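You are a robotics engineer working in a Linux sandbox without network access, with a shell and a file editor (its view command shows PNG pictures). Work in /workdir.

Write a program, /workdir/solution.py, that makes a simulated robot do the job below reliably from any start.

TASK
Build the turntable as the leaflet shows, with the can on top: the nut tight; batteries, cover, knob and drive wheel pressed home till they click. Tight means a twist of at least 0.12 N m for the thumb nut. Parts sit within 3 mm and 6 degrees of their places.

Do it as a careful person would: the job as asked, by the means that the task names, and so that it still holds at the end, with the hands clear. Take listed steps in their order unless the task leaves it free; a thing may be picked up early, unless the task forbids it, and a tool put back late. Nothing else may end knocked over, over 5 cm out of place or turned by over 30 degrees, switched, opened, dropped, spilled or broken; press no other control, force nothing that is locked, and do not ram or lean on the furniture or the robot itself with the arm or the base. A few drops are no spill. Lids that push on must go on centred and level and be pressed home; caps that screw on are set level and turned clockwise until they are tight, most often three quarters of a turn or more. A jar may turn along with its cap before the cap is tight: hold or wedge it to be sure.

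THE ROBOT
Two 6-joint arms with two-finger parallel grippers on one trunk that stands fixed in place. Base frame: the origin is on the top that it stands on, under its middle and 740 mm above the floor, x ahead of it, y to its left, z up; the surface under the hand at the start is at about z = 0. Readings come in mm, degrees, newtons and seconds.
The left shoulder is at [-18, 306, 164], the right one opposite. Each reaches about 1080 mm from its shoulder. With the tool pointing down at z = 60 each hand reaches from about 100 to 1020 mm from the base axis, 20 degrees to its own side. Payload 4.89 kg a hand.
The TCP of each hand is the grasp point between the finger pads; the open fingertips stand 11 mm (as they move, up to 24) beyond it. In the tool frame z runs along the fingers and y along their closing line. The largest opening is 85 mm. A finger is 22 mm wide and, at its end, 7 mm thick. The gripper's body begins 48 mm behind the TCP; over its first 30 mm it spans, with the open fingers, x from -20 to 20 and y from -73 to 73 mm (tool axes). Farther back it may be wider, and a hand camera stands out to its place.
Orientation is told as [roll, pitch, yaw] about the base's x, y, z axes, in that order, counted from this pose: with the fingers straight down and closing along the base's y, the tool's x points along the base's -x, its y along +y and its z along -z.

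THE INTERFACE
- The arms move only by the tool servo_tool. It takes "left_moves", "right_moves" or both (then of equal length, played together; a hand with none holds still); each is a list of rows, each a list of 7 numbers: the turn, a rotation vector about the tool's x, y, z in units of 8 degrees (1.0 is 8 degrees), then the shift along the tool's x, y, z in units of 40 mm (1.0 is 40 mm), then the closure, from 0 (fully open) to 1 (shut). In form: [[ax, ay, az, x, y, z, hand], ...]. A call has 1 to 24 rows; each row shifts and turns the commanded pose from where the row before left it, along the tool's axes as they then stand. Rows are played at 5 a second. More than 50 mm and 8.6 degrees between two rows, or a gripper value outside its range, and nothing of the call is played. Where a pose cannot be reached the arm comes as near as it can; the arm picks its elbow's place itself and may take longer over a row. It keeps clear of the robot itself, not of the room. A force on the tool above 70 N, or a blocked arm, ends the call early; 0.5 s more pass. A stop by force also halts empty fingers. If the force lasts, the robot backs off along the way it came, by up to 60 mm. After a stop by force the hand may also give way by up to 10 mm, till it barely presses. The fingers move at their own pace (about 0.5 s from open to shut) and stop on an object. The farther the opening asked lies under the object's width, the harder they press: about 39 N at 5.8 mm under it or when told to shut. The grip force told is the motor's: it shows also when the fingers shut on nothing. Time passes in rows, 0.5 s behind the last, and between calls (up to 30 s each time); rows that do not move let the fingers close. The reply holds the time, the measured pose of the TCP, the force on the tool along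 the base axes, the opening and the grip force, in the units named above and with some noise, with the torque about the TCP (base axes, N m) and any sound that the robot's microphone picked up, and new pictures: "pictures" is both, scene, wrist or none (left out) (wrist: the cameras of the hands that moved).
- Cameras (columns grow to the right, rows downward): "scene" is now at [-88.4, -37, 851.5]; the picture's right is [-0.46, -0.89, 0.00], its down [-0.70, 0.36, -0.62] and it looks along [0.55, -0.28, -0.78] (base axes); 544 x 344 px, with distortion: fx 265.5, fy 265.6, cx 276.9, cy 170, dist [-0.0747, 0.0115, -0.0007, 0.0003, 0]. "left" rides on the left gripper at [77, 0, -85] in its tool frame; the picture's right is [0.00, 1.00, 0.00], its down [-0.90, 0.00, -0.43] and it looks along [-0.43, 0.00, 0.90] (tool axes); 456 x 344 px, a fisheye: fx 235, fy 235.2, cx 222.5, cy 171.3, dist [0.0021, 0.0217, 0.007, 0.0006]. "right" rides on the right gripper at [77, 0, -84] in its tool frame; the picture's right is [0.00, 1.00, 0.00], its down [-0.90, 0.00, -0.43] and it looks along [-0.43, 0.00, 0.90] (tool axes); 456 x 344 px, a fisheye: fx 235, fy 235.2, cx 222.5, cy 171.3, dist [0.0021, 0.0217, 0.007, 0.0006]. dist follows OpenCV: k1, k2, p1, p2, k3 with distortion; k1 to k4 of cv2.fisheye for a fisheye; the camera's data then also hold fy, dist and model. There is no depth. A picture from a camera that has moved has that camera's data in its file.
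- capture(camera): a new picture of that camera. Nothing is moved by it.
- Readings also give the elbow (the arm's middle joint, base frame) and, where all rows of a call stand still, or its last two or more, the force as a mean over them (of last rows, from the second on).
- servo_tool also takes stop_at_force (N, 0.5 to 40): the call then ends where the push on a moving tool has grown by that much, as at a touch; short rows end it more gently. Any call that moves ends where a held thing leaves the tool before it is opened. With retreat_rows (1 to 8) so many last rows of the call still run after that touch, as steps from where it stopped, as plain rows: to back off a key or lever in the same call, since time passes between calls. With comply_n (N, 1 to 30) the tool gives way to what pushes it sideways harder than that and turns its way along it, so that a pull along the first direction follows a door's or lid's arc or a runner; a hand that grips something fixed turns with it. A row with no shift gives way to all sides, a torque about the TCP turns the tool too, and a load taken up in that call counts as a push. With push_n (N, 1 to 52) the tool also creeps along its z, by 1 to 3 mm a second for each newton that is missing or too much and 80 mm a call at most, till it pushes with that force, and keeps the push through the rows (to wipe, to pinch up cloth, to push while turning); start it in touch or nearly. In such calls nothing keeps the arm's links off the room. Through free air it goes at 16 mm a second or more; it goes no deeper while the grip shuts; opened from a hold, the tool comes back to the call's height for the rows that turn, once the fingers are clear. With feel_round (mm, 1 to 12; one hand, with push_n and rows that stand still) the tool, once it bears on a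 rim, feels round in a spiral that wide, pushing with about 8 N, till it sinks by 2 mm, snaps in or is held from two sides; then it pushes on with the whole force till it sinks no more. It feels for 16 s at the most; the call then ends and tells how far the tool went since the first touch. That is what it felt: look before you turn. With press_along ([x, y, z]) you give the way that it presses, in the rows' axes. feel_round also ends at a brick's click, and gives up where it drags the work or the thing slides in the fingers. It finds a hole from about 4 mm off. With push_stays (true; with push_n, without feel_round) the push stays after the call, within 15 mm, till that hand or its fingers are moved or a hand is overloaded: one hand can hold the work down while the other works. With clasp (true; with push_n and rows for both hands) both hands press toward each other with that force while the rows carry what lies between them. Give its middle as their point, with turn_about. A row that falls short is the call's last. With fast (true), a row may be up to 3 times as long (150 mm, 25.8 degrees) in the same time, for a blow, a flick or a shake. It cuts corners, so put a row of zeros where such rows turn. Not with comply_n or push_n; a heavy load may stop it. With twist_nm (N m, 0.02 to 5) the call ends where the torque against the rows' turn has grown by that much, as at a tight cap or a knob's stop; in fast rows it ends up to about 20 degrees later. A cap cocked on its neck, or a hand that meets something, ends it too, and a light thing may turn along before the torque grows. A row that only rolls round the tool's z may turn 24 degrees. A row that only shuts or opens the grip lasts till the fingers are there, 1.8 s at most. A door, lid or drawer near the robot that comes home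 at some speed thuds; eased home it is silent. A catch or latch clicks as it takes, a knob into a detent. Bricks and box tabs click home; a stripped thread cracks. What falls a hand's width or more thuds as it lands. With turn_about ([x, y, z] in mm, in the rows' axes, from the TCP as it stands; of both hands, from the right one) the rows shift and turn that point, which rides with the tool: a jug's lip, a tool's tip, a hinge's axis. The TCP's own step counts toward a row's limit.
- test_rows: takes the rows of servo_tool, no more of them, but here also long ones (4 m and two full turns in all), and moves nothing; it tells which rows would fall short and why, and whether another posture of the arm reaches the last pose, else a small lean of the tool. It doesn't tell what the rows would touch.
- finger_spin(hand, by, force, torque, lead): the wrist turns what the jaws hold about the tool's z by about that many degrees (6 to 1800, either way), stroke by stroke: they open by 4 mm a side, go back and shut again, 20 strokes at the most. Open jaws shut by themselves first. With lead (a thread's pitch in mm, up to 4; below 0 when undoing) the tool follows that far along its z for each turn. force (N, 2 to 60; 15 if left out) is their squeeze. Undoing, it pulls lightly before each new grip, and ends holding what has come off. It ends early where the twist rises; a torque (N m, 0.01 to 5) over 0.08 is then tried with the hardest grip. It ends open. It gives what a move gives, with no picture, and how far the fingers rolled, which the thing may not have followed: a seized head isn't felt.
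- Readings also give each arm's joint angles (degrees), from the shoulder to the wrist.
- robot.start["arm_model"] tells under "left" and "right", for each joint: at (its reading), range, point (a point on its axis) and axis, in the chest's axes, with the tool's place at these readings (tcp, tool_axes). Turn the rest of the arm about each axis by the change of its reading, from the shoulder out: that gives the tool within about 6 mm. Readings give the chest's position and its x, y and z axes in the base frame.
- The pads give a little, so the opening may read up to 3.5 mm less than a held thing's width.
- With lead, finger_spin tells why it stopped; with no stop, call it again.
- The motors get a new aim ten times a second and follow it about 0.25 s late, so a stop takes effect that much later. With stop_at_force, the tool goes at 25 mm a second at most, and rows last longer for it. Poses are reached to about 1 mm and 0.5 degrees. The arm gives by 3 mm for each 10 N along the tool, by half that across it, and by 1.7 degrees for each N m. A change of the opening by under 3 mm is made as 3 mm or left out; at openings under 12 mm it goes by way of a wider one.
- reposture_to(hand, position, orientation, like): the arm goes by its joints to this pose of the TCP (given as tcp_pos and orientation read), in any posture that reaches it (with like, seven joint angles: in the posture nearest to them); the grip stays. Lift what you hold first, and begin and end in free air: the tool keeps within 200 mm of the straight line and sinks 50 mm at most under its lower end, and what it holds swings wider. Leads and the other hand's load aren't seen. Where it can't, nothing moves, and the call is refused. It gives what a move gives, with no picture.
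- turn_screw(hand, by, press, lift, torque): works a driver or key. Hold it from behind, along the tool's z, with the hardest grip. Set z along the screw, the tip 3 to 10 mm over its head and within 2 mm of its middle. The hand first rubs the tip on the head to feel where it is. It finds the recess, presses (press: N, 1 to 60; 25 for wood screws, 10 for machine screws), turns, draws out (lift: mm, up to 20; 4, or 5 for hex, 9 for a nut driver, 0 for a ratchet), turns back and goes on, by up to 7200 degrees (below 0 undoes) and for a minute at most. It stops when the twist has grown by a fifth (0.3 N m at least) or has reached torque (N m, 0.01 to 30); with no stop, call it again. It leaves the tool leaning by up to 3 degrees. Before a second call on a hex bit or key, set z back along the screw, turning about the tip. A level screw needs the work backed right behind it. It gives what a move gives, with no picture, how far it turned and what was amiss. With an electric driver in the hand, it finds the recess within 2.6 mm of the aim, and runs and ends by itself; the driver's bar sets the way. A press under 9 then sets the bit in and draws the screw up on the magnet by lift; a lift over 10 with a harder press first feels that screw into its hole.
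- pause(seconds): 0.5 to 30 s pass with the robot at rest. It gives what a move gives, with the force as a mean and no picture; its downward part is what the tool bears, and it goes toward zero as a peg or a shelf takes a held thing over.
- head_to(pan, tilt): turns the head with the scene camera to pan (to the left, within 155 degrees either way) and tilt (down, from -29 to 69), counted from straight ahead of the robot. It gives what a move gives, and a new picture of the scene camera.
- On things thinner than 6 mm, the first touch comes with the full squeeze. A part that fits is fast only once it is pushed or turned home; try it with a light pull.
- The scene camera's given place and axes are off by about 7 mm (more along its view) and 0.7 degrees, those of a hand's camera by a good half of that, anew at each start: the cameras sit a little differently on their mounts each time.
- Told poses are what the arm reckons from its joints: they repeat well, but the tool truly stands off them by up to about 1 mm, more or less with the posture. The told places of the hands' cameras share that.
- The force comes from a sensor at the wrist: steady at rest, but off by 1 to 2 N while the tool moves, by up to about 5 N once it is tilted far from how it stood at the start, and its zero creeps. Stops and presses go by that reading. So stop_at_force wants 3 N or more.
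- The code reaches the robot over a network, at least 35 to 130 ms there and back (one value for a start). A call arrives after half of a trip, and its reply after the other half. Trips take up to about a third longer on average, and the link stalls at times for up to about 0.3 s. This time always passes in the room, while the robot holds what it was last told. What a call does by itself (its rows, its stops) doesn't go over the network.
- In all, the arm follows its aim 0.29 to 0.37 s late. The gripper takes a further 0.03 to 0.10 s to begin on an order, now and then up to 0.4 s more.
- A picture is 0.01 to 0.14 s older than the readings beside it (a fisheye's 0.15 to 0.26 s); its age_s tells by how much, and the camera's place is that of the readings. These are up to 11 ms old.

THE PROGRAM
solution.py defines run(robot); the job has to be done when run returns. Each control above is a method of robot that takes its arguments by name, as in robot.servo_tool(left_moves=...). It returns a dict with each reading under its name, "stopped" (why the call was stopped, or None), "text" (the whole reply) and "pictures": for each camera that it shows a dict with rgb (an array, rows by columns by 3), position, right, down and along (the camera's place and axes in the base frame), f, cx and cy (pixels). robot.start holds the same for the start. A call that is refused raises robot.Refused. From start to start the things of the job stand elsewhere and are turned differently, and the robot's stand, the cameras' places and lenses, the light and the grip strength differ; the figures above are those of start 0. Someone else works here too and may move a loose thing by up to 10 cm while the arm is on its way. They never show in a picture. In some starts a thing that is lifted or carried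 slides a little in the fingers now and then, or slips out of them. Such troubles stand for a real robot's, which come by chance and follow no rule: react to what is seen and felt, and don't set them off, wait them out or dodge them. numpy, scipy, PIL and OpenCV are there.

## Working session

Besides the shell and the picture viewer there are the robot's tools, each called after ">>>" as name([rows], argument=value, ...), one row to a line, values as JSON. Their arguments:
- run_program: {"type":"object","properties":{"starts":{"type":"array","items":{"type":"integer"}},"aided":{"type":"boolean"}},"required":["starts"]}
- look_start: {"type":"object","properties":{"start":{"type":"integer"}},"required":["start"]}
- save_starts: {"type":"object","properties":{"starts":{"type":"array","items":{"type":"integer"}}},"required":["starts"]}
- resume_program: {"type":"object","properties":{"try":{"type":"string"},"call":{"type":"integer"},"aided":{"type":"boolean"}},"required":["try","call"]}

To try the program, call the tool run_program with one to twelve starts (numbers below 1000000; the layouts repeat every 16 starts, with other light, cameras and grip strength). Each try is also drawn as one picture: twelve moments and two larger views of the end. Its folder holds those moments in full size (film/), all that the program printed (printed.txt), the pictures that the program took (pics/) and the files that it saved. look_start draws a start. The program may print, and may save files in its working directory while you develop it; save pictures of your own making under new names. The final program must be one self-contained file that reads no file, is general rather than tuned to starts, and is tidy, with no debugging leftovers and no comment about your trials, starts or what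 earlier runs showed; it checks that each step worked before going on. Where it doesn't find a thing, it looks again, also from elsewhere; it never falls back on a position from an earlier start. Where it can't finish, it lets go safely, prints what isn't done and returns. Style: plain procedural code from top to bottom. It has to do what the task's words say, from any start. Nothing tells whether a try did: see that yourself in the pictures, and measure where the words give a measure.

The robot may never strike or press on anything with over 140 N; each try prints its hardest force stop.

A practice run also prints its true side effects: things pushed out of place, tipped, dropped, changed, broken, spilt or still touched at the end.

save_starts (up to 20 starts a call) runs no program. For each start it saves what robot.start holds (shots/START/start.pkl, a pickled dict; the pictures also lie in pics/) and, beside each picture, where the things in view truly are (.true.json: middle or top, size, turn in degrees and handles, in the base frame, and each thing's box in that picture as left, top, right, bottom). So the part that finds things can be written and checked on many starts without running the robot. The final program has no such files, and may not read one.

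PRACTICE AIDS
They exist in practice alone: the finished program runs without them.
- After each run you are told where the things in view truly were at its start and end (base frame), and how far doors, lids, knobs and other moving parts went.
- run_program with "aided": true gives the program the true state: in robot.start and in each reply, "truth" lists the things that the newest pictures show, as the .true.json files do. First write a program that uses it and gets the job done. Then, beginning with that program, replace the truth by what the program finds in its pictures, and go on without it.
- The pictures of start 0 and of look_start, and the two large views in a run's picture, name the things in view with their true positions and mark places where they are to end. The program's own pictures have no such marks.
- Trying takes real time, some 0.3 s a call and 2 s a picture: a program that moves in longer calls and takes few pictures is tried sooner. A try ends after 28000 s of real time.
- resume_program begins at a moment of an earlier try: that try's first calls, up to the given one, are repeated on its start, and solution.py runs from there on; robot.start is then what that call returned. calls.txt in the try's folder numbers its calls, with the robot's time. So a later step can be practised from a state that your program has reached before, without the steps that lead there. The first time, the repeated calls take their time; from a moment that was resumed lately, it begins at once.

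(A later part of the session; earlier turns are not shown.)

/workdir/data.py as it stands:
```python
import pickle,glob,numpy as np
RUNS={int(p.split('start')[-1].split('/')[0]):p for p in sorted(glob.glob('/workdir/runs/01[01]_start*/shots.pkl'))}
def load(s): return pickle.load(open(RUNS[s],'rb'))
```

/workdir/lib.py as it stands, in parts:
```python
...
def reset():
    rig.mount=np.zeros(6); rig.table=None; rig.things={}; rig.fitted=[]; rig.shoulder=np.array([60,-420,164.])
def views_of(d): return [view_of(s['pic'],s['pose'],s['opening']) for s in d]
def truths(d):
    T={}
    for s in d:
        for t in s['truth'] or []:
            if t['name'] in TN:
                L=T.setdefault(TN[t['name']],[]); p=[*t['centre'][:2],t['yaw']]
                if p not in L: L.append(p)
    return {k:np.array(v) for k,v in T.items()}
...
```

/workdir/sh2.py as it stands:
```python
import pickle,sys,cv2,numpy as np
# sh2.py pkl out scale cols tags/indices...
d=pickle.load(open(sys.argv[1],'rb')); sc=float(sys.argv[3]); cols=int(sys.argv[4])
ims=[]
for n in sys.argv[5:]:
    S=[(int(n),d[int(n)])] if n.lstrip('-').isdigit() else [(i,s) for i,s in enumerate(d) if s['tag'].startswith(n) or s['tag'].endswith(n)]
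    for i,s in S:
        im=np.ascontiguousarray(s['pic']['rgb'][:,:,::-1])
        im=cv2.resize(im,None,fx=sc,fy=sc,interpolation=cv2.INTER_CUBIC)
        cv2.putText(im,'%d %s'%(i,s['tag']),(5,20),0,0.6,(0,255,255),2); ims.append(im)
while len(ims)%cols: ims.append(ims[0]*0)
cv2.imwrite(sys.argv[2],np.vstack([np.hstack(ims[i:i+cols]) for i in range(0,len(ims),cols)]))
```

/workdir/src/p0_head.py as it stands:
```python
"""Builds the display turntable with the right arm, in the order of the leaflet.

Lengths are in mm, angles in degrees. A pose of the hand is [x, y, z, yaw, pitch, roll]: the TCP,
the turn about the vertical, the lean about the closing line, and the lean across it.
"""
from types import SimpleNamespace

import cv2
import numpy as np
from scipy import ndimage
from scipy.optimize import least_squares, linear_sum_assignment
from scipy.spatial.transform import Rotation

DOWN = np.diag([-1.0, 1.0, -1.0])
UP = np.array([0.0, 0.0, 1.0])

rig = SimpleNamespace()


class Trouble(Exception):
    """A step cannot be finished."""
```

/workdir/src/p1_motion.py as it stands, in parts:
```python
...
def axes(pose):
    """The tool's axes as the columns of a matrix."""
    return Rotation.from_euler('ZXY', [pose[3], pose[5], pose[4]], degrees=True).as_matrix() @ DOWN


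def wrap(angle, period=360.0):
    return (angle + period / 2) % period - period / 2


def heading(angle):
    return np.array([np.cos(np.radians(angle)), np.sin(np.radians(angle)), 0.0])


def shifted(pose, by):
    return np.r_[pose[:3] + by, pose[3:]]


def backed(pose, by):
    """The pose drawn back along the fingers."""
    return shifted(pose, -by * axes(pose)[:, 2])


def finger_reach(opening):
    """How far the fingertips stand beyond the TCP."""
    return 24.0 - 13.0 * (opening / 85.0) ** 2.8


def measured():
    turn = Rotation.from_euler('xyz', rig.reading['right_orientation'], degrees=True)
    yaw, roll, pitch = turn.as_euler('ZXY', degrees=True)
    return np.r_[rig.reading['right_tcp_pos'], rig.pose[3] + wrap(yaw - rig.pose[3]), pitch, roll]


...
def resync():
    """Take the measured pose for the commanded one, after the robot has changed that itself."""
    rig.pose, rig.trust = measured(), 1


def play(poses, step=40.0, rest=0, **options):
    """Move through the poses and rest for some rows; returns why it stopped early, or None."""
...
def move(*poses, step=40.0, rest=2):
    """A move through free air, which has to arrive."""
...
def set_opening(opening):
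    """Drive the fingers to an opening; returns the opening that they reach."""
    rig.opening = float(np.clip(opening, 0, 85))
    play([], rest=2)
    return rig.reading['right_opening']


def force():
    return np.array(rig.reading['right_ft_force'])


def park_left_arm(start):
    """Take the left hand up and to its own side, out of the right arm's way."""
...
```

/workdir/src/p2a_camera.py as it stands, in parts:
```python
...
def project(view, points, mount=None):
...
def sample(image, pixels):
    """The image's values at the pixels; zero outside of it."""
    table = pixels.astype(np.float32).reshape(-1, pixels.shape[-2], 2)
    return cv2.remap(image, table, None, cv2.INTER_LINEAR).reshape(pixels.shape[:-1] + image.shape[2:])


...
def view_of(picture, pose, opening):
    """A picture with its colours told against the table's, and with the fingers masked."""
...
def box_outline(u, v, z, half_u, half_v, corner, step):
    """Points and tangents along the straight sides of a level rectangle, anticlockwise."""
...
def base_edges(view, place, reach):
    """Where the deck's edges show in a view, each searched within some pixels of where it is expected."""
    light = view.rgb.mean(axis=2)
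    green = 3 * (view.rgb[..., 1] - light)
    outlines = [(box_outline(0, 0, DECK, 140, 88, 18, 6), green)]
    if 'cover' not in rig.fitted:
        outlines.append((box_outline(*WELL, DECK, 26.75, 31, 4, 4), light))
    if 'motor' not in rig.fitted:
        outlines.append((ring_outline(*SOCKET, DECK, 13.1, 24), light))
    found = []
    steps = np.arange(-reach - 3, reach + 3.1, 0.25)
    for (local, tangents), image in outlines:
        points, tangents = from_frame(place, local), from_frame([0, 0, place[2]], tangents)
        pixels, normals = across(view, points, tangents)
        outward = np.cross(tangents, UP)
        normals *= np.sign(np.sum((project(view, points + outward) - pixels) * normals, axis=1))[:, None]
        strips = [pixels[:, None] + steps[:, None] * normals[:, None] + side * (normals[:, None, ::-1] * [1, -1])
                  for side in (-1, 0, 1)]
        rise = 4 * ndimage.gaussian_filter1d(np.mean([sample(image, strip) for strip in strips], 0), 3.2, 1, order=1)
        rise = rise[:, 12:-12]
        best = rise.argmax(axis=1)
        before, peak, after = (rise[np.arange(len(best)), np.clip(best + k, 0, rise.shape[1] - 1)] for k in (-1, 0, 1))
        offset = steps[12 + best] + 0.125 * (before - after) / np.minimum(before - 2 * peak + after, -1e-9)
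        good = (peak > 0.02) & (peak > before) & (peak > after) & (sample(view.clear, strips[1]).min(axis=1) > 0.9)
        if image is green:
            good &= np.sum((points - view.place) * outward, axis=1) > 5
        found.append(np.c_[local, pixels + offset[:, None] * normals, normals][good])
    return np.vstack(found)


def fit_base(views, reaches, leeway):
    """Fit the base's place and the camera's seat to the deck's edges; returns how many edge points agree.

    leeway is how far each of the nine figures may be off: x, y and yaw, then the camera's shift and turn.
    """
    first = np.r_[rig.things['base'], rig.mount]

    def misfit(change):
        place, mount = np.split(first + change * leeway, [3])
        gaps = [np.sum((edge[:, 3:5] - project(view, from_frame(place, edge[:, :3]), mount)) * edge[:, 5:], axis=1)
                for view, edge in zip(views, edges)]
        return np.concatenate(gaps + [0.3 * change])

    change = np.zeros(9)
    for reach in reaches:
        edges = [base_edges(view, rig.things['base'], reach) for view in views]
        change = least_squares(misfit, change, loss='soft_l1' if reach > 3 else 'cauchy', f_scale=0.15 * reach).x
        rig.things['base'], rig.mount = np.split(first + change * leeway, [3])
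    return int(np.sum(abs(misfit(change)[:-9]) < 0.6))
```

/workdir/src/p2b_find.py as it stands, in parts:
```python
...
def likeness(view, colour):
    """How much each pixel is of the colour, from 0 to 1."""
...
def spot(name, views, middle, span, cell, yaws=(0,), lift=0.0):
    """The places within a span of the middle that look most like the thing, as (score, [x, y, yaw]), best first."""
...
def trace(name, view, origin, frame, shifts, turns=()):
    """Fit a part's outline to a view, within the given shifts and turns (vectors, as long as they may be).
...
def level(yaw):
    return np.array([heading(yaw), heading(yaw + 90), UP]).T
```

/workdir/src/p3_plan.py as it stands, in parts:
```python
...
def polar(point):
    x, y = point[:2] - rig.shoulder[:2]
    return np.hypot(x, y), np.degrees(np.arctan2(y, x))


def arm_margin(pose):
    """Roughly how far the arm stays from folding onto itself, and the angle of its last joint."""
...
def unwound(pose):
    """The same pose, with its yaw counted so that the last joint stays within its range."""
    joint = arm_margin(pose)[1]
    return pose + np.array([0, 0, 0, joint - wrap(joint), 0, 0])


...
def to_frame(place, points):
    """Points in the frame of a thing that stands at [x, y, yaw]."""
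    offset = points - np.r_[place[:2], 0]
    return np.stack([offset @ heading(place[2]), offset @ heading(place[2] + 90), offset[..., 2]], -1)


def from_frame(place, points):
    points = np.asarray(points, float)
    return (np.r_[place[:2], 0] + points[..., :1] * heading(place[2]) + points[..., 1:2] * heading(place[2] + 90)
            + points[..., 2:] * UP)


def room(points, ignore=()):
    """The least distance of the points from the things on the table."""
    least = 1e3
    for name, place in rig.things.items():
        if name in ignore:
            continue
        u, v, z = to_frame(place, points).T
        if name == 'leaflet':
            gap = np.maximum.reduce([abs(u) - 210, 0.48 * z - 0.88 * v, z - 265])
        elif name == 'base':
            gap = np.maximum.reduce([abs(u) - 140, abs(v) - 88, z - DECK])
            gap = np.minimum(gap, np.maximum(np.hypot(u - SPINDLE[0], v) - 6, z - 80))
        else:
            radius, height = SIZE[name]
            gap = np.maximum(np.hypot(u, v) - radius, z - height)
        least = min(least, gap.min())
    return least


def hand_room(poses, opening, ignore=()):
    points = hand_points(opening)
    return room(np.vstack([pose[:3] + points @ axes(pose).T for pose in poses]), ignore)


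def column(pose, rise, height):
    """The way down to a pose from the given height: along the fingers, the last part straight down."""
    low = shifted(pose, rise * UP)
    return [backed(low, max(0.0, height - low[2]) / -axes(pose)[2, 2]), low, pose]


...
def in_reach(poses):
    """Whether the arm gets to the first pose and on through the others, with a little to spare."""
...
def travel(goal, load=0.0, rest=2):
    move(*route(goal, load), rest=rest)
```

```bash
cd /workdir && cat > src/pc_const.py <<'E'


# ---------------------------------------------------------------- the kit

# The base in its own frame: u along its length toward the battery well, v toward its back.
DECK = 32.0
SPINDLE = np.array([-55.0, 0.0])
SOCKET = np.array([5.3, 56.1])
DIAL = np.array([88.0, -48.0])
WELL = np.array([88.0, 38.0])

# Each part's seat as u, v, z and yaw, in the order of the leaflet.
SEATS = {
    'battery 1': (88, 50.5, 20, 0), 'battery 2': (88, 25.5, 20, 0), 'knob': (*DIAL, 36, 0), 'cover': (*WELL, 30, 0),
    'motor': (*SOCKET, 16, 0), 'wheel': (*SOCKET, 48, 0),
    'roller 1': (-5, 0, 40.5, 0), 'roller 2': (-105, 0, 40.5, 0), 'roller 3': (-55, 50, 40.5, 90),
    'roller 4': (-55, -50, 40.5, 90), 'bearing': (*SPINDLE, 35.5, 0), 'platter': (*SPINDLE, 48.5, 0),
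    'nut': (*SPINDLE, 70.5, 0), 'plinth': (*SPINDLE, 56.5, 0), 'can': (*SPINDLE, 90.5, 0)}

# Radius and height of each kind of part above its origin: the middle of those that lie, else the middle of the foot.
SIZE = dict(battery=(25, 7), roller=(12, 8), knob=(12, 17), wheel=(12, 11), nut=(12.5, 12.5), bearing=(12, 10),
            motor=(12.5, 41), plinth=(28, 40), can=(22.5, 128), platter=(70, 22), cover=(42, 16))

# Width between the pads, height of the fingertips above the origin, and how much wider the fingers come down.
GRIP = dict(battery=(14, -2.5, 10), roller=(16, -3, 10), knob=(24, 5, 14), wheel=(24, 2.5, 14), nut=(25, 3, 14),
            bearing=(24, 2.5, 14), motor=(25, 19, 14), plinth=(56, 16, 14), can=(45, 72, 18), platter=(36, 11, 16),
            cover=(12, 8, 14))

LYING = dict(battery=15.3, roller=16.0)
TABLE_RGB = np.array([0.85, 1.0, 0.83], np.float32)


def kind_of(name):
    return name.split()[0]
E
python - <<'E'
s=open('/workdir/src/p3_plan.py').read()
s=s.replace("""            radius, height = SIZE[name]
            gap = np.maximum(np.hypot(u, v) - radius, z - height)""","""            radius, height = SIZE[kind_of(name)]
            gap = np.maximum(np.hypot(u, v) - radius, z - place[3] - height)""")
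s=s.replace('at [x, y, yaw]."""','at [x, y, yaw, z]."""')
open('/workdir/src/p3_plan.py','w').write(s)
s=open('/workdir/src/p2a_camera.py').read()
s=s.replace("first = np.r_[rig.things['base'], rig.mount]","first = np.r_[rig.things['base'][:3], rig.mount]")
open('/workdir/src/p2a_camera.py','w').write(s)
E
cat > src/p4_survey.py <<'E'


# ---------------------------------------------------------------- surveying the table

LOOKOUTS = [(200, -790, 300, 0, 20, 0), (430, -770, 300, 0, 20, 0), (400, -500, 300, 0, 10, 0),
            (450, -220, 300, 0, 15, 0), (290, -220, 260, 0, 20, 0)]
WORK_AREA = (350, -520), (370, 480)


def view_from(pose):
    pose = unwound(np.array(pose, float))
    while arm_margin(pose)[0] < 15:
        pose = unwound(shifted(pose, 5 * heading(polar(pose)[1])))
    travel(pose)
    return look()


def vacant(name, place):
    """Whether no other known thing stands at the place."""
    for other, there in rig.things.items():
        u, v, _ = to_frame(there, np.r_[place[:2], 0])
        if other == 'leaflet':
            taken = abs(u) < 260 and v > -10
        elif other == 'base':
            taken = abs(u) < 140 and abs(v) < 88
        else:
            taken = other != name and np.hypot(u, v) < SIZE[kind_of(other)][0] + 8
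        if taken:
            return False
    return True


def yaws_of(name):
    return range(-180, 0, 15) if kind_of(name) in ('battery', 'roller', 'cover') else (0,)


def find_parts(names, views):
    """Enter those of the parts that show in the views, each at its likeliest vacant place."""
    peaks = {}
    for name in names:
        kind = kind_of(name)
        if kind not in peaks:
            peaks[kind] = spot(kind, views, *WORK_AREA, 2 if SIZE[kind][0] < 26 else 4, yaws_of(name))
        places = [place for score, place in peaks[kind] if score > 0.25 and vacant(name, place)]
        if places:
            rig.things[name] = np.r_[places[0], LYING.get(kind, 0)]


def find_base(views):
    """Find the base, and which way round it stands by the edges of its well and its socket."""
    peaks = spot('base', views, *WORK_AREA, 4, range(-180, 0, 5))
    if not peaks or peaks[0][0] < 0.55:
        return False
    place = peaks[0][1]
    nearest = min(views, key=lambda view: np.hypot(*(view.place[:2] - place[:2])))
    fits = []
    for turn in (0, 180):
        rig.things['base'] = place + [0, 0, turn]
        fits.append((fit_base([nearest], (8, 5, 3), np.r_[8, 8, 3, np.zeros(6)]), turn, rig.things['base']))
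    rig.things['base'] = max(fits)[2]
    return True


def find_leaflet(views):
    peaks = spot('leaflet', views, *WORK_AREA, 4, range(-130, -49, 3))
    if peaks and peaks[0][0] > 0.4:
        rig.things['leaflet'] = peaks[0][1]


def survey():
    """Find base, leaflet and parts, and learn from the base how the camera sits on the hand."""
    move(shifted(rig.pose, (310 - rig.pose[2]) * UP), rest=0)
    views = [view_from(pose) for pose in LOOKOUTS]
    if not find_base(views):
        views += [view_from(np.add(pose, (-50, 60, 0, 0, -10, 0))) for pose in LOOKOUTS]
        if not find_base(views):
            raise Trouble('the base was not found')
    find_leaflet(views)
    find_parts(['can', 'plinth'], views)

    base = rig.things['base']
    close = [view_from(np.r_[from_frame(base, [u, v, z]), base[2] + yaw, pitch, 0]) for u, v, z, yaw, pitch in (
        (60, 0, 130, 0, 0), (20, 30, 170, 90, 0), (50, 70, 130, 90, 25), (40, 20, 130, 180, 0), (40, -20, 130, -90, 0))]
    if fit_base(close + views[2:3], (12, 8, 5, 3, 2, 2), np.array([8, 8, 3, 4, 4, 6, 0.5, 0.5, 0.5])) < 350:
        raise Trouble('the edges of the base were not made out')
    find_leaflet(views)

    names = ['platter', 'cover', 'can', 'plinth', 'battery 1', 'battery 2', 'knob', 'wheel', 'nut', 'motor',
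             'roller 1', 'roller 2', 'roller 3', 'roller 4', 'bearing']
    find_parts(names, views)
    if any(name not in rig.things for name in names):
        views += [view_from(np.add(pose, (-50, 60, 0, 0, -10, 0))) for pose in LOOKOUTS]
        find_parts([name for name in names if name not in rig.things], views)
E
cat > src/p5_pick.py <<'E'


# ---------------------------------------------------------------- taking a part

class Lost(Exception):
    """The part is not where it should be, on the table or in the hand."""


def origin_of(place):
    return np.r_[place[:2], place[3]]


def seat_of(name):
    """Where the part belongs, as [x, y, yaw, z]."""
    u, v, z, yaw = SEATS[name]
    base = rig.things['base']
    return np.r_[from_frame(base, [u, v, z])[:2], base[2] + yaw, z]


def grip_pose(name, place, yaw, pitch, roll):
    """The hand's pose that holds the part at a place."""
    width, tips, _ = GRIP[kind_of(name)]
    pose = unwound(np.r_[origin_of(place), yaw, pitch, roll])
    if kind_of(name) in LYING:
        return backed(shifted(pose, 0.1 * abs(pitch) * UP), finger_reach(width) + tips)
    return backed(shifted(pose, (tips + 3 + 0.15 * abs(pitch)) * UP), finger_reach(width) - 3)


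def poses_at(name, place, pitch, turns):
    """The clear and reachable poses for holding the part at a place, the handiest first, with their costs."""
    kind = kind_of(name)
    found = []
    for turn in turns:
        for roll in (0, -5, 5, -10, 10, -15, 15) if kind in LYING else (0,):
            pose = unwound(grip_pose(name, place, place[2] + turn, pitch, roll))
            margin, joint = arm_margin(pose)
            if margin > 3 and abs(joint) < 160:
                opening = GRIP[kind][0] + GRIP[kind][2]
                ignore = [name] + (['base', *rig.fitted] if abs(place - seat_of(name)).max() < 1 else [])
                clearance = hand_room([backed(pose, back) for back in (0, 20, 45, 80)], opening, ignore)
                if clearance > 3:
                    cost = abs(roll) + abs(joint) / 60 + max(0, 20 - margin) / 5 + max(0, 20 - clearance) / 2
                    found.append((cost, pose))
    return sorted(found, key=lambda option: option[0])


def plan_grip(name):
    """Poses for taking the part and for seating it, with the same lean, so that it stays level."""
    kind = kind_of(name)
    turns = dict(battery=[[0], [180]], cover=[[0], [180]], roller=[[0, 180]]).get(kind, [range(0, 360, 15)])
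    options = []
    for pitch in (0, 5, -5, 10, -10, 15, -15, 20, -20, 25, -25, 30, -30):
        for some in turns:
            takes, seats = (poses_at(name, place, pitch, some) for place in (rig.things[name], seat_of(name)))
            options += [(1.5 * abs(pitch) + a + b, take, seat) for a, take in takes[:3] for b, seat in seats[:3]]
        if len(options) > 20:
            break
    for _, take, seat in sorted(options, key=lambda option: option[0])[:25]:
        if in_reach(column(take, 0, 130)) and in_reach(column(seat, 20, 150)):
            return take, seat
    raise Trouble(f'no way was found to reach the {name}')


def sight(name, view, span):
    """Find the part in a close view, within a span of its last known place; returns whether it is there."""
    kind, known = kind_of(name), rig.things[name]
    peaks = spot(kind, [view], known, span, 3 if SIZE[kind][0] > 26 else 1.5, yaws_of(name), known[3] - LYING.get(kind, 0))
    places = [place for score, place in peaks if score > 0.3 and vacant(name, place)]
    if not places:
        return False
    place = places[0]
    turns = [15 * UP] if len(yaws_of(name)) > 1 else []
    fits = [trace(kind, view, np.r_[place[:2], known[3]], level(place[2] + turn), [[9, 0, 0], [0, 9, 0]], turns)
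            for turn in (range(0, 180, 30) if kind == 'roller' else (0,))]
    score, origin, frame = max(fits, key=lambda fit: fit[0])
    yaw = known[2] + wrap(np.degrees(np.arctan2(frame[1, 0], frame[0, 0])) - known[2], 180)
    rig.things[name] = np.r_[origin[:2], yaw, known[3]]
    note('sight', name, round(peaks[0][0], 2), round(score, 2), rig.things[name] - known)
    return True


def offset_error():
    """By how much the arm stands off its commanded place, sideways."""
    return (measured() - rig.pose)[:3] * [1, 1, 0]


def take(name):
    """Take the part up from the table; returns the hand's yaw and lean for seating it."""
    kind = kind_of(name)
    width, tips, spare = GRIP[kind]
    clear = SIZE[kind][1] - tips + 10
    for _ in range(4):
        pose, seat = plan_grip(name)
        planned = rig.things[name]
        rig.opening = width + spare
        for back in (clear + 50, clear):
            if back > clear:
                travel(backed(pose, back))
            else:
                move(backed(pose, back))
            before = rig.things[name]
            if not sight(name, look(), 30):
                raise Lost(f'the {name} is not where it was')
            place = rig.things[name]
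            pose = grip_pose(name, place, pose[3] + place[2] - before[2], *pose[4:])
            if np.hypot(*(place - planned)[:2]) > 12 or abs(place[2] - planned[2]) > 20:
                break
        else:
            break
    move(backed(pose, clear - 7), rest=1)
    if play([shifted(pose, -offset_error())], step=5, rest=2, stop_at_force=12):
        note('blocked', rig.reading['stopped'], measured() - pose)
        move(backed(pose, clear))
        raise Lost(f'the fingers met something on the way down to the {name}')
    reached = set_opening(width - 7)
    note('grip', name, reached, rig.reading['right_gripper_force'], measured() - pose, force())
    if abs(reached - width) > 3:
        set_opening(width + spare)
        move(backed(pose, clear))
        raise Lost(f'the {name} was missed')
    here = measured()
    tool = axes(here)
    origin = origin_of(place)
    sideways = tool[:, 1] * [1, 1, 0] / np.hypot(*tool[:2, 1])
    origin = origin - sideways * ((origin - here[:3]) @ tool[:, 1]) / (sideways @ tool[:, 1])
    frame = level(place[2] + wrap(here[3] - place[2], 180))
    score, seen, _ = trace(kind, look(), origin, frame, [3 * heading(here[3])])
    note('in hand', round(score, 2), (seen - origin) @ heading(here[3]))
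    rig.held = SimpleNamespace(name=name, origin=(origin - here[:3]) @ tool, frame=tool.T @ frame)
    del rig.things[name]
    move(shifted(rig.pose, 30 * UP))
    return seat
E
cat > src/dev.py <<'E'

# ---- dev
import pickle
np.set_printoptions(precision=1,suppress=True,linewidth=200)
DEV=SimpleNamespace(shots=[],log=open('log.txt','w'),truth=None,tag='')
def note(*a):
    print('[%d]'%len(DEV.shots),*a,file=DEV.log,flush=True)
def look():
    r=rig.robot.capture(camera='right'); DEV.truth=r.get('truth')
    held=getattr(rig,'held',None)
    DEV.shots.append(dict(tag=DEV.tag,pic=r['pictures']['right'],pose=measured(),opening=rig.reading['right_opening'],truth=r.get('truth'),mount=rig.mount.copy(),things={k:v.copy() for k,v in rig.things.items()},held=held and dict(vars(held)),fitted=list(rig.fitted)))
    return view_of(r['pictures']['right'],measured(),rig.reading['right_opening'])
def dsave(): pickle.dump(DEV.shots,open('shots.pkl','wb'))
_take_reading=take_reading
def take_reading(reading):
    _take_reading(reading)
    extra={k:v for k,v in reading.items() if 'sound' in k or 'hear' in k or 'micro' in k}
    if extra and any(extra.values()): note('SOUND',extra)
    if reading['stopped'] and 'as was asked' not in reading['stopped']: note('STOPPED',reading['stopped'])
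E
cat > src/p6_begin.py <<'E'


def begin(robot):
    start = robot.start
    rig.robot, rig.reading, rig.clicked = robot, start, False
    rig.things, rig.fitted, rig.held = {}, [], None
    rig.mount, rig.table = np.zeros(6), None
    rig.opening, rig.pose = 85.0, np.zeros(6)
    resync()
    rig.trust = 4
    rig.shoulder = np.array(start['arm_model']['right']['point'][0]) + start['chest position']
    park_left_arm(start)
E
cat > exp/d2.py <<'E'

def part_now():
    m=measured(); return m[:3]+axes(m)@rig.held.origin
def rep(tag,name):
    p=to_frame(rig.things['base'],part_now() if rig.held else measured()[:3]+24*axes(measured())[:,2])-[*SEATS[name][:2],0]
    note(tag,name,'at',p,'F',force(),'T',np.array(rig.reading['right_torque'])*10,'open',rig.reading['right_opening'],'stop' if rig.reading['stopped'] else '')
def inhand(name):
    v=look(); m=measured(); tool=axes(m); o=part_now()
    sc,seen,_=trace(kind_of(name),v,o,tool@rig.held.frame,[4*UP]); note('hand check',round(sc,2),seen-o); return v
def aim(name,seat,dz):
    p=seat.copy(); p[:3]=origin_of(seat_of(name))+dz*UP-axes(p)@rig.held.origin; return p
ENTRY=dict(battery=22,knob=16,cover=12,motor=22,wheel=18,roller=14,bearing=50,platter=37,nut=15,plinth=32,can=12)
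def place(name,seat,fmax):
    kind=kind_of(name); e=ENTRY[kind]
    inhand(name)
    travel(aim(name,seat,e+25),load=24+GRIP[kind][1]+8)
    v=inhand(name); b=rig.things['base'].copy()
    n=fit_base([v],(3,2),np.r_[1,1,.3,np.zeros(6)]); note('base',n,(rig.things['base']-b)*10)
    move(aim(name,seat,e)); rep('entry',name)
    err=offset_error()
    play([shifted(aim(name,seat,-8),-err)],step=2,stop_at_force=4); rep('touch',name)
    for i in range(14):
        if force()[2]>fmax: break
        play([shifted(rig.pose,-1.5*UP)],rest=1); rep(' push',name)
    note(rig.reading['text'])
    play([shifted(rig.pose,max(0,force()[2]-2)/2.7*UP)],rest=2); rep('ease',name); look()
    if kind=='nut': 
        r=rig.robot.finger_spin(hand='right',by=1080,force=20,torque=0.18,lead=1.25); take_reading(r); resync(); note(r['text']); rig.opening=rig.reading['right_opening']; rep('spun',name)
    set_opening(GRIP[kind][0]+(4 if kind=='battery' else 8)); rep('open',name)
    rig.held=None; rig.things[name]=seat_of(name); rig.fitted.append(name)
    move(shifted(rig.pose,(SIZE[kind][1]-GRIP[kind][1]+25)*UP)); look()
    if kind in('battery','knob','cover','wheel'):
        set_opening(0)
        top=origin_of(seat_of(name))+SIZE[kind][1]*UP
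        p=backed(np.r_[top,seat[3],0,0],24)
        move(shifted(p,14*UP)); play([shifted(p,-8*UP)],step=2,stop_at_force=4); rep('tip',name)
        for i in range(16):
            if force()[2]>48: break
            play([shifted(rig.pose,-1.5*UP)],rest=1); rep(' press',name)
        move(shifted(p,40*UP)); set_opening(30); look()
def run(robot):
    begin(robot)
    try:
        survey(); note(rig.mount,rig.things)
        for name in SEATS:
            DEV.tag=name
            seat=take(name); note('seat pose',seat)
            place(name,seat,dict(battery=10,knob=15,cover=15,wheel=15,nut=4).get(kind_of(name),10))
    except (Trouble,Lost) as e: print('TROUBLE',e,rig.pose)
    finally: dsave()
E
cat > mk.sh <<'E'
#!/bin/bash
cd /workdir; cat src/p0_head.py src/pc_const.py src/p1_motion.py src/p3_plan.py src/p2a_camera.py src/p2b_find.py src/p4_survey.py src/p5_pick.py src/p6_begin.py src/dev.py $1 > solution.py; python -m py_compile solution.py
E
chmod +x mk.sh; ./mk.sh exp/d2.py
```

```text
(no output)
```

>>> run_program(starts=[3])

```text
start 3: the program ran to its end; ended at 44 s after 23 calls; force stops 0; side effects: none; picture: runs/012_start3/film.png
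truly, at the start (base frame, mm): turntable base middle [340.0, -469.0, 40.0], turned -75.0 degrees; motor middle [201.0, -580.0, 21.0], turned -179.0 degrees; roller middle [322.0, -131.0, 16.0], turned -91.0 degrees; roller middle [321.0, -175.0, 16.0], turned -91.0 degrees; roller middle [320.0, -219.0, 16.0], turned -91.0 degrees; roller middle [319.0, -263.0, 16.0], turned -91.0 degrees; ball bearing middle [199.0, -701.0, 5.0], turned -172.0 degrees; platter middle [578.0, -232.0, 11.0], turned -174.0 degrees; plinth middle [478.0, -702.0, 20.0], turned 178.0 degrees; display can middle [465.0, -785.0, 64.0], turned -68.0 degrees; battery middle [257.0, -151.0, 15.0], turned -91.0 degrees; battery middle [256.0, -239.0, 15.0], turned -91.0 degrees; battery cover middle [372.0, -822.0, 8.0], turned -76.0 degrees; speed knob middle [288.0, -762.0, 9.0], turned -157.0 degrees; drive wheel middle [214.0, -746.0, 6.0], turned -170.0 degrees; thumb nut middle [408.0, -691.0, 6.0], turned -147.0 degrees
truly, at the end (base frame, mm): turntable base middle [320.0, -536.0, 40.0], turned -75.0 degrees; motor middle [201.0, -580.0, 21.0], turned -179.0 degrees; roller middle [322.0, -131.0, 16.0], turned -91.0 degrees; roller middle [321.0, -175.0, 16.0], turned -91.0 degrees; roller middle [320.0, -219.0, 16.0], turned -91.0 degrees; roller middle [319.0, -263.0, 16.0], turned -91.0 degrees; platter middle [578.0, -232.0, 11.0], turned -174.0 degrees; plinth middle [478.0, -702.0, 20.0], turned 178.0 degrees; display can middle [465.0, -785.0, 64.0], turned -68.0 degrees; battery middle [257.0, -151.0, 15.0], turned -91.0 degrees; battery middle [256.0, -239.0, 15.0], turned -91.0 degrees; battery cover middle [372.0, -822.0, 8.0], turned -76.0 degrees; speed knob middle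 [288.0, -762.0, 9.0], turned -157.0 degrees; drive wheel middle [214.0, -746.0, 6.0], turned -170.0 degrees; thumb nut middle [408.0, -691.0, 6.0], turned -147.0 degrees; turntable leaflet middle [639.0, -544.0, 133.0], turned -80.0 degrees
TROUBLE the edges of the base were not made out [ 329.7 -515.6  129.9 -165.6    0.     0. ]
```

```bash
cd /workdir && python sh2.py runs/012_start3/shots.pkl v/a.png 0.9 3 2 5 6 7 8 9; cat runs/012_start3/calls.txt | cut -c1-150 | tail -14; python - <<'E'
import pickle,numpy as np
np.set_printoptions(precision=1,suppress=True)
for i,s in enumerate(pickle.load(open('/workdir/runs/012_start3/shots.pkl','rb'))): print(i,s['pose'],s['things'].get('base'))
for i,s in enumerate(pickle.load(open('/workdir/runs/011_start3/shots.pkl','rb'))[5:10]): print(i,s['pose'])
E
```

```text
10 15.0 s capture
11 17.1 s servo_tool
12 17.2 s capture
13 24.5 s servo_tool
14 24.6 s capture
15 28.5 s servo_tool
16 28.5 s capture
17 30.7 s servo_tool
18 30.7 s capture
19 34.5 s servo_tool
20 34.5 s capture
21 40.0 s servo_tool
22 43.8 s servo_tool
23 43.8 s capture
0 [ 200.5 -790.4  299.9    0.    19.8   -0.1] None
1 [ 430.  -769.8  299.3    0.1   20.1   -0.2] None
2 [ 400.  -499.9  299.3    0.2   10.1   -0.3] None
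3 [ 450.  -219.6  300.2   -0.    15.     0.1] None
4 [ 290.2 -219.7  260.6    0.    19.8   -0.1] None
5 [ 353.6 -529.7  130.   -75.7    0.2   -0.2] [ 339.2 -471.9  -75.6]
6 [ 373.4 -483.2  169.8   14.1   -0.    -0.2] [ 339.2 -471.9  -75.6]
7 [ 419.4 -502.4  129.5   14.2   25.1    0.3] [ 339.2 -471.9  -75.6]
8 [ 367.8 -505.1  129.6  104.4    0.     0.1] [ 339.2 -471.9  -75.6]
9 [ 329.4 -515.4  129.4 -165.6    0.     0.1] [ 339.2 -471.9  -75.6]
0 [ 373.5 -480.7  170.4   15.     0.    -0.2]
1 [ 369.2 -502.6  130.3  104.8    0.1    0. ]
2 [ 355.9 -527.1  130.2  -75.3   -0.2   -0.1]
3 [ 330.7 -512.9  130.2 -165.2   -0.1    0.1]
4 [ 420.5 -499.3  130.    14.8   24.8    0. ]
```

View /workdir/v/a.png

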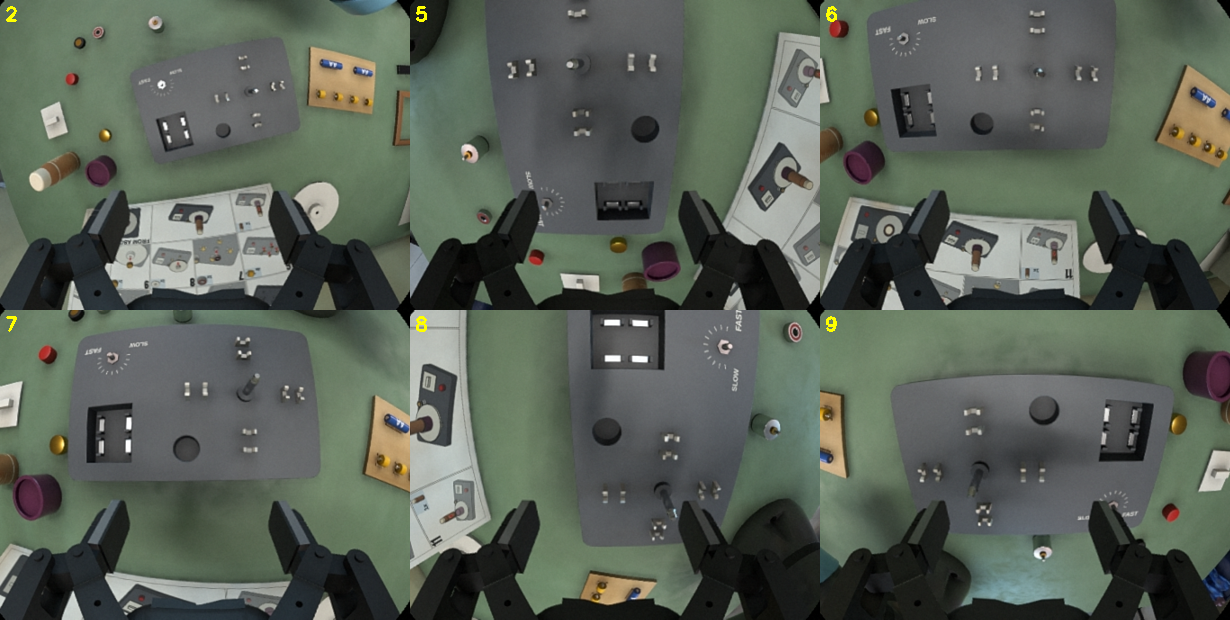

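```bash
cd /workdir && python - <<'E'
s=open('src/p2a_camera.py').read()
a=s.index("        good = (peak > 0.02)")
s=s[:a]+'''        shown = sample(view.clear, strips[1]).min(axis=1) > 0.9
        if image is green:
            shown &= np.sum((points - view.place) * outward, axis=1) > 5
        met = (peak > 0.02) & (peak > before) & (peak > after)
        edges.append(np.c_[local, pixels + offset[:, None] * normals, normals * met[:, None], lengthwise][shown])
    return np.vstack(edges)


def fit_base(views, reaches, leeway):
    """Fit the base's place and the camera's seat to the deck's edges; returns the share of them that agree.

    leeway is how far each of nine figures may be off: x, y and yaw, then the camera's shift and turn.
    The share is that of the worst view and, in it, of the worse of the base's two directions.
    """
    first = np.r_[rig.things['base'][:3], rig.mount]

    def gaps(change):
        place, mount = np.split(first + change * leeway, [3])
        return [np.sum((edge[:, 3:5] - project(view, from_frame(place, edge[:, :3]), mount)) * edge[:, 5:7], axis=1)
                for view, edge in zip(views, edges)]

    change = np.zeros(9)
    for reach in reaches:
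        edges = [base_edges(view, rig.things['base'], reach) for view in views]
        change = least_squares(lambda change: np.concatenate(gaps(change) + [0.3 * change]), change,
                               loss='soft_l1' if reach > 3 else 'cauchy', f_scale=0.15 * reach).x
        rig.things['base'], rig.mount = np.split(first + change * leeway, [3])
    shares = []
    for gap, edge in zip(gaps(change), edges):
        agree = (abs(gap) < 0.8) & edge[:, 5:7].any(axis=1)
        shares += [agree[edge[:, 7] == way].sum() / (np.sum(edge[:, 7] == way) + 4) for way in (0, 1)]
    return min(shares)
'''
s=s.replace("""    found = []
    steps = np.arange(-reach""","""    edges = []
    steps = np.arange(-reach""")
s=s.replace("""        points, tangents = from_frame(place, local), from_frame([0, 0, place[2]], tangents)""","""        lengthwise = abs(tangents[:, 0]) > 0.7
        points, tangents = from_frame(place, local), from_frame([0, 0, place[2]], tangents)""")
s=s.replace('''each searched within some pixels of where it is expected."""''','''each searched within some pixels of where it is expected.

    Each row holds a point of the base, its pixel, the edge's normal (zero if not met) and whether it runs along u.
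    """''')
open('src/p2a_camera.py','w').write(s)
s=open('src/p4_survey.py').read()
a=s.index("    base = rig.things['base']\n    close"); b=s.index("    find_leaflet(views)\n\n    names")
s=s[:a]+"    calibrate()\n"+s[b:]
s=s.replace('''def survey():''','''def calibrate():
    """Learn how the camera sits on the hand, from views of the base from all sides."""
    for _ in range(3):
        base = rig.things['base']
        views = [view_from(np.r_[from_frame(base, [u, v, z]), base[2] + yaw, pitch, 0]) for u, v, z, yaw, pitch in (
            (60, 0, 130, 0, 0), (40, -20, 130, -90, 0), (40, 20, 130, 180, 0), (50, 70, 130, 90, 25),
            (20, 30, 170, 90, 0), (0, 60, 290, 90, 15))]
        share = fit_base(views, (12, 8, 5, 3, 2, 2), np.array([8, 8, 3, 4, 4, 6, 0.5, 0.5, 0.5]))
        note('calibrate', round(share, 2))
        if share > 0.4:
            return
        rig.mount = np.zeros(6)
        find_base(views[-1:])
    raise Trouble('the edges of the base were not made out')


def survey():''')
open('src/p4_survey.py','w').write(s)
E
cat > t9.py <<'E'
from lib import *
exec(open('src/p4_survey.py').read())
def note(*a): pass
CAL=pickle.load(open('cal.pkl','rb'))
for s in sorted(RUNS):
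    reset(); d=load(s); V=views_of(d[:10]); T=truths(d)
    ok=find_base(V[:5]); e=rig.things['base']-T['base'][0]
    place=T['base'][0]; sh=[]
    for turn in (0,180):
        rig.things['base']=place+[3,3,turn]; sh.append(fit_base([V[2]],(8,5,3),np.r_[8,8,3,np.zeros(6)]))
    find_base(V[:5])
    q=fit_base(V[5:10]+V[2:3],(12,8,5,3,2,2),np.array([8,8,3,4,4,6,.5,.5,.5])); b=rig.things['base'].copy(); bad=[]
    for dd in([20,0,0],[0,20,0],[0,6,0]):
        rig.things['base']=np.r_[from_frame(b,dd)[:2],b[2]]; bad.append(fit_base([V[7]],(3,2),np.r_[1,1,.3,np.zeros(6)]))
    print(s,ok,e,np.array(sh),round(q,2),np.array(bad))
E
python t9.py
```

```text
1 True [-2.63 -5.77  0.04] [0.56 0.29] 0.83 [0.03 0.03 0.03]
2 True [-2.94 -4.54 -0.06] [0.6  0.28] 0.84 [0.03 0.   0.01]
3 True [-0.65 -2.63 -0.64] [0.96 0.54] 0.83 [0.03 0.05 0.02]
4 True [-5.07  1.04 -0.09] [0.89 0.53] 0.83 [0.02 0.02 0.02]
5 True [-0.24 -2.03  0.22] [0.91 0.53] 0.82 [0.03 0.02 0.03]
6 True [-2.99 -7.98  0.36] [0.87 0.54] 0.85 [0.02 0.03 0.02]
7 True [-2.78  0.64 -0.7 ] [0.66 0.3 ] 0.79 [0.02 0.05 0.02]
8 True [ 4.12  0.39 -0.47] [0.71 0.29] 0.8 [0.03 0.04 0.03]
9 True [-0.18  2.31  0.14] [0.41 0.31] 0.87 [0.03 0.03 0.02]
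14 True [ 1.1  -2.9   0.31] [0.54 0.28] 0.69 [0.06 0.01 0.03]
```

```bash
cd /workdir && python - <<'E'
s=open('src/p4_survey.py').read()
a=s.index("def find_base"); b=s.index("def find_leaflet")
s=s[:a]+'''def find_base(views):
    """Find the base roughly, and which way round it stands by its well."""
    peaks = spot('base', views, *WORK_AREA, 4, range(-180, 0, 5))
    if not peaks or peaks[0][0] < 0.4:
        return False
    place = peaks[0][1]
    view = min(views, key=lambda view: np.hypot(*(view.place[:2] - place[:2])))
    well = box_outline(*WELL, DECK, 15, 18, 0, 3)[0]
    rig.things['base'] = min((place, place + [0, 0, 180]),
                             key=lambda way: sample(likeness(view, 'grey'), project(view, from_frame(way, well))).mean())
    fit_base([view], (8, 5, 3), np.r_[8, 8, 3, np.zeros(6)])
    return True


'''+s[b:]
open('src/p4_survey.py','w').write(s)
E
python t9.py | cut -c1-40; ./mk.sh exp/d2.py
```

```text
1 True [-2.63 -5.77  0.04] [0.56 0.29] 0
2 True [-2.94 -4.54 -0.06] [0.6  0.28] 0
3 True [-0.65 -2.63 -0.64] [0.96 0.54] 0
4 True [-5.07  1.04 -0.09] [0.89 0.53] 0
5 True [-0.24 -2.03  0.22] [0.91 0.53] 0
6 True [-2.99 -7.98  0.36] [0.87 0.54] 0
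7 True [-2.78  0.64 -0.7 ] [0.66 0.3 ] 0
8 True [ 4.12  0.39 -0.47] [0.71 0.29] 0
9 True [-0.18  2.31  0.14] [0.41 0.31] 0
14 True [ 1.1  -2.9   0.31] [0.54 0.28] 
```

>>> run_program(starts=[3])

```text
start 3: the program ran to its end; ended at 507 s after 432 calls; force stops 0; side effects: turntable platter is still touched; turntable nut is still touched; picture: runs/013_start3/film.png
truly, at the start (base frame, mm): turntable base middle [340.0, -469.0, 40.0], turned -75.0 degrees; motor middle [201.0, -580.0, 21.0], turned -179.0 degrees; roller middle [322.0, -131.0, 16.0], turned -91.0 degrees; roller middle [321.0, -175.0, 16.0], turned -91.0 degrees; roller middle [320.0, -219.0, 16.0], turned -91.0 degrees; roller middle [319.0, -263.0, 16.0], turned -91.0 degrees; ball bearing middle [199.0, -701.0, 5.0], turned -172.0 degrees; platter middle [578.0, -232.0, 11.0], turned -174.0 degrees; plinth middle [478.0, -702.0, 20.0], turned 178.0 degrees; display can middle [465.0, -785.0, 64.0], turned -68.0 degrees; battery middle [257.0, -151.0, 15.0], turned -91.0 degrees; battery middle [256.0, -239.0, 15.0], turned -91.0 degrees; battery cover middle [372.0, -822.0, 8.0], turned -76.0 degrees; speed knob middle [288.0, -762.0, 9.0], turned -157.0 degrees; drive wheel middle [214.0, -746.0, 6.0], turned -170.0 degrees; thumb nut middle [408.0, -691.0, 6.0], turned -147.0 degrees
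truly, at the end (base frame, mm): turntable base middle [340.0, -469.0, 40.0], turned -75.0 degrees; roller middle [339.0, -465.0, 41.0], turned 105.0 degrees; roller middle [314.0, -368.0, 41.0], turned 105.0 degrees; roller middle [278.0, -429.0, 41.0], turned -165.0 degrees; roller middle [375.0, -404.0, 41.0], turned -166.0 degrees; platter middle [327.0, -417.0, 83.0], turned 157.0 degrees; plinth middle [478.0, -702.0, 20.0], turned 178.0 degrees; display can middle [465.0, -785.0, 64.0], turned -68.0 degrees; battery middle [412.0, -541.0, 21.0], turned -75.0 degrees; battery middle [387.0, -548.0, 21.0], turned -75.0 degrees; battery cover middle [400.0, -545.0, 38.0], turned -75.0 degrees; speed knob middle [316.0, -566.0, 43.0], turned -141.0 degrees; thumb nut middle [327.0, -416.0, 101.0], turned -146.0 degrees; parts board middle [287.0, -196.0, 5.0], turned -91.0 degrees; turntable leaflet middle [639.0, -544.0, 133.0], turned -80.0 degrees; trivet leaflet middle [569.0, 341.0, 133.0], turned -86.0 degrees
TROUBLE the arm fell short of its aim [ 327.7 -416.9  118.1  -30.4   -0.2    0. ]
```

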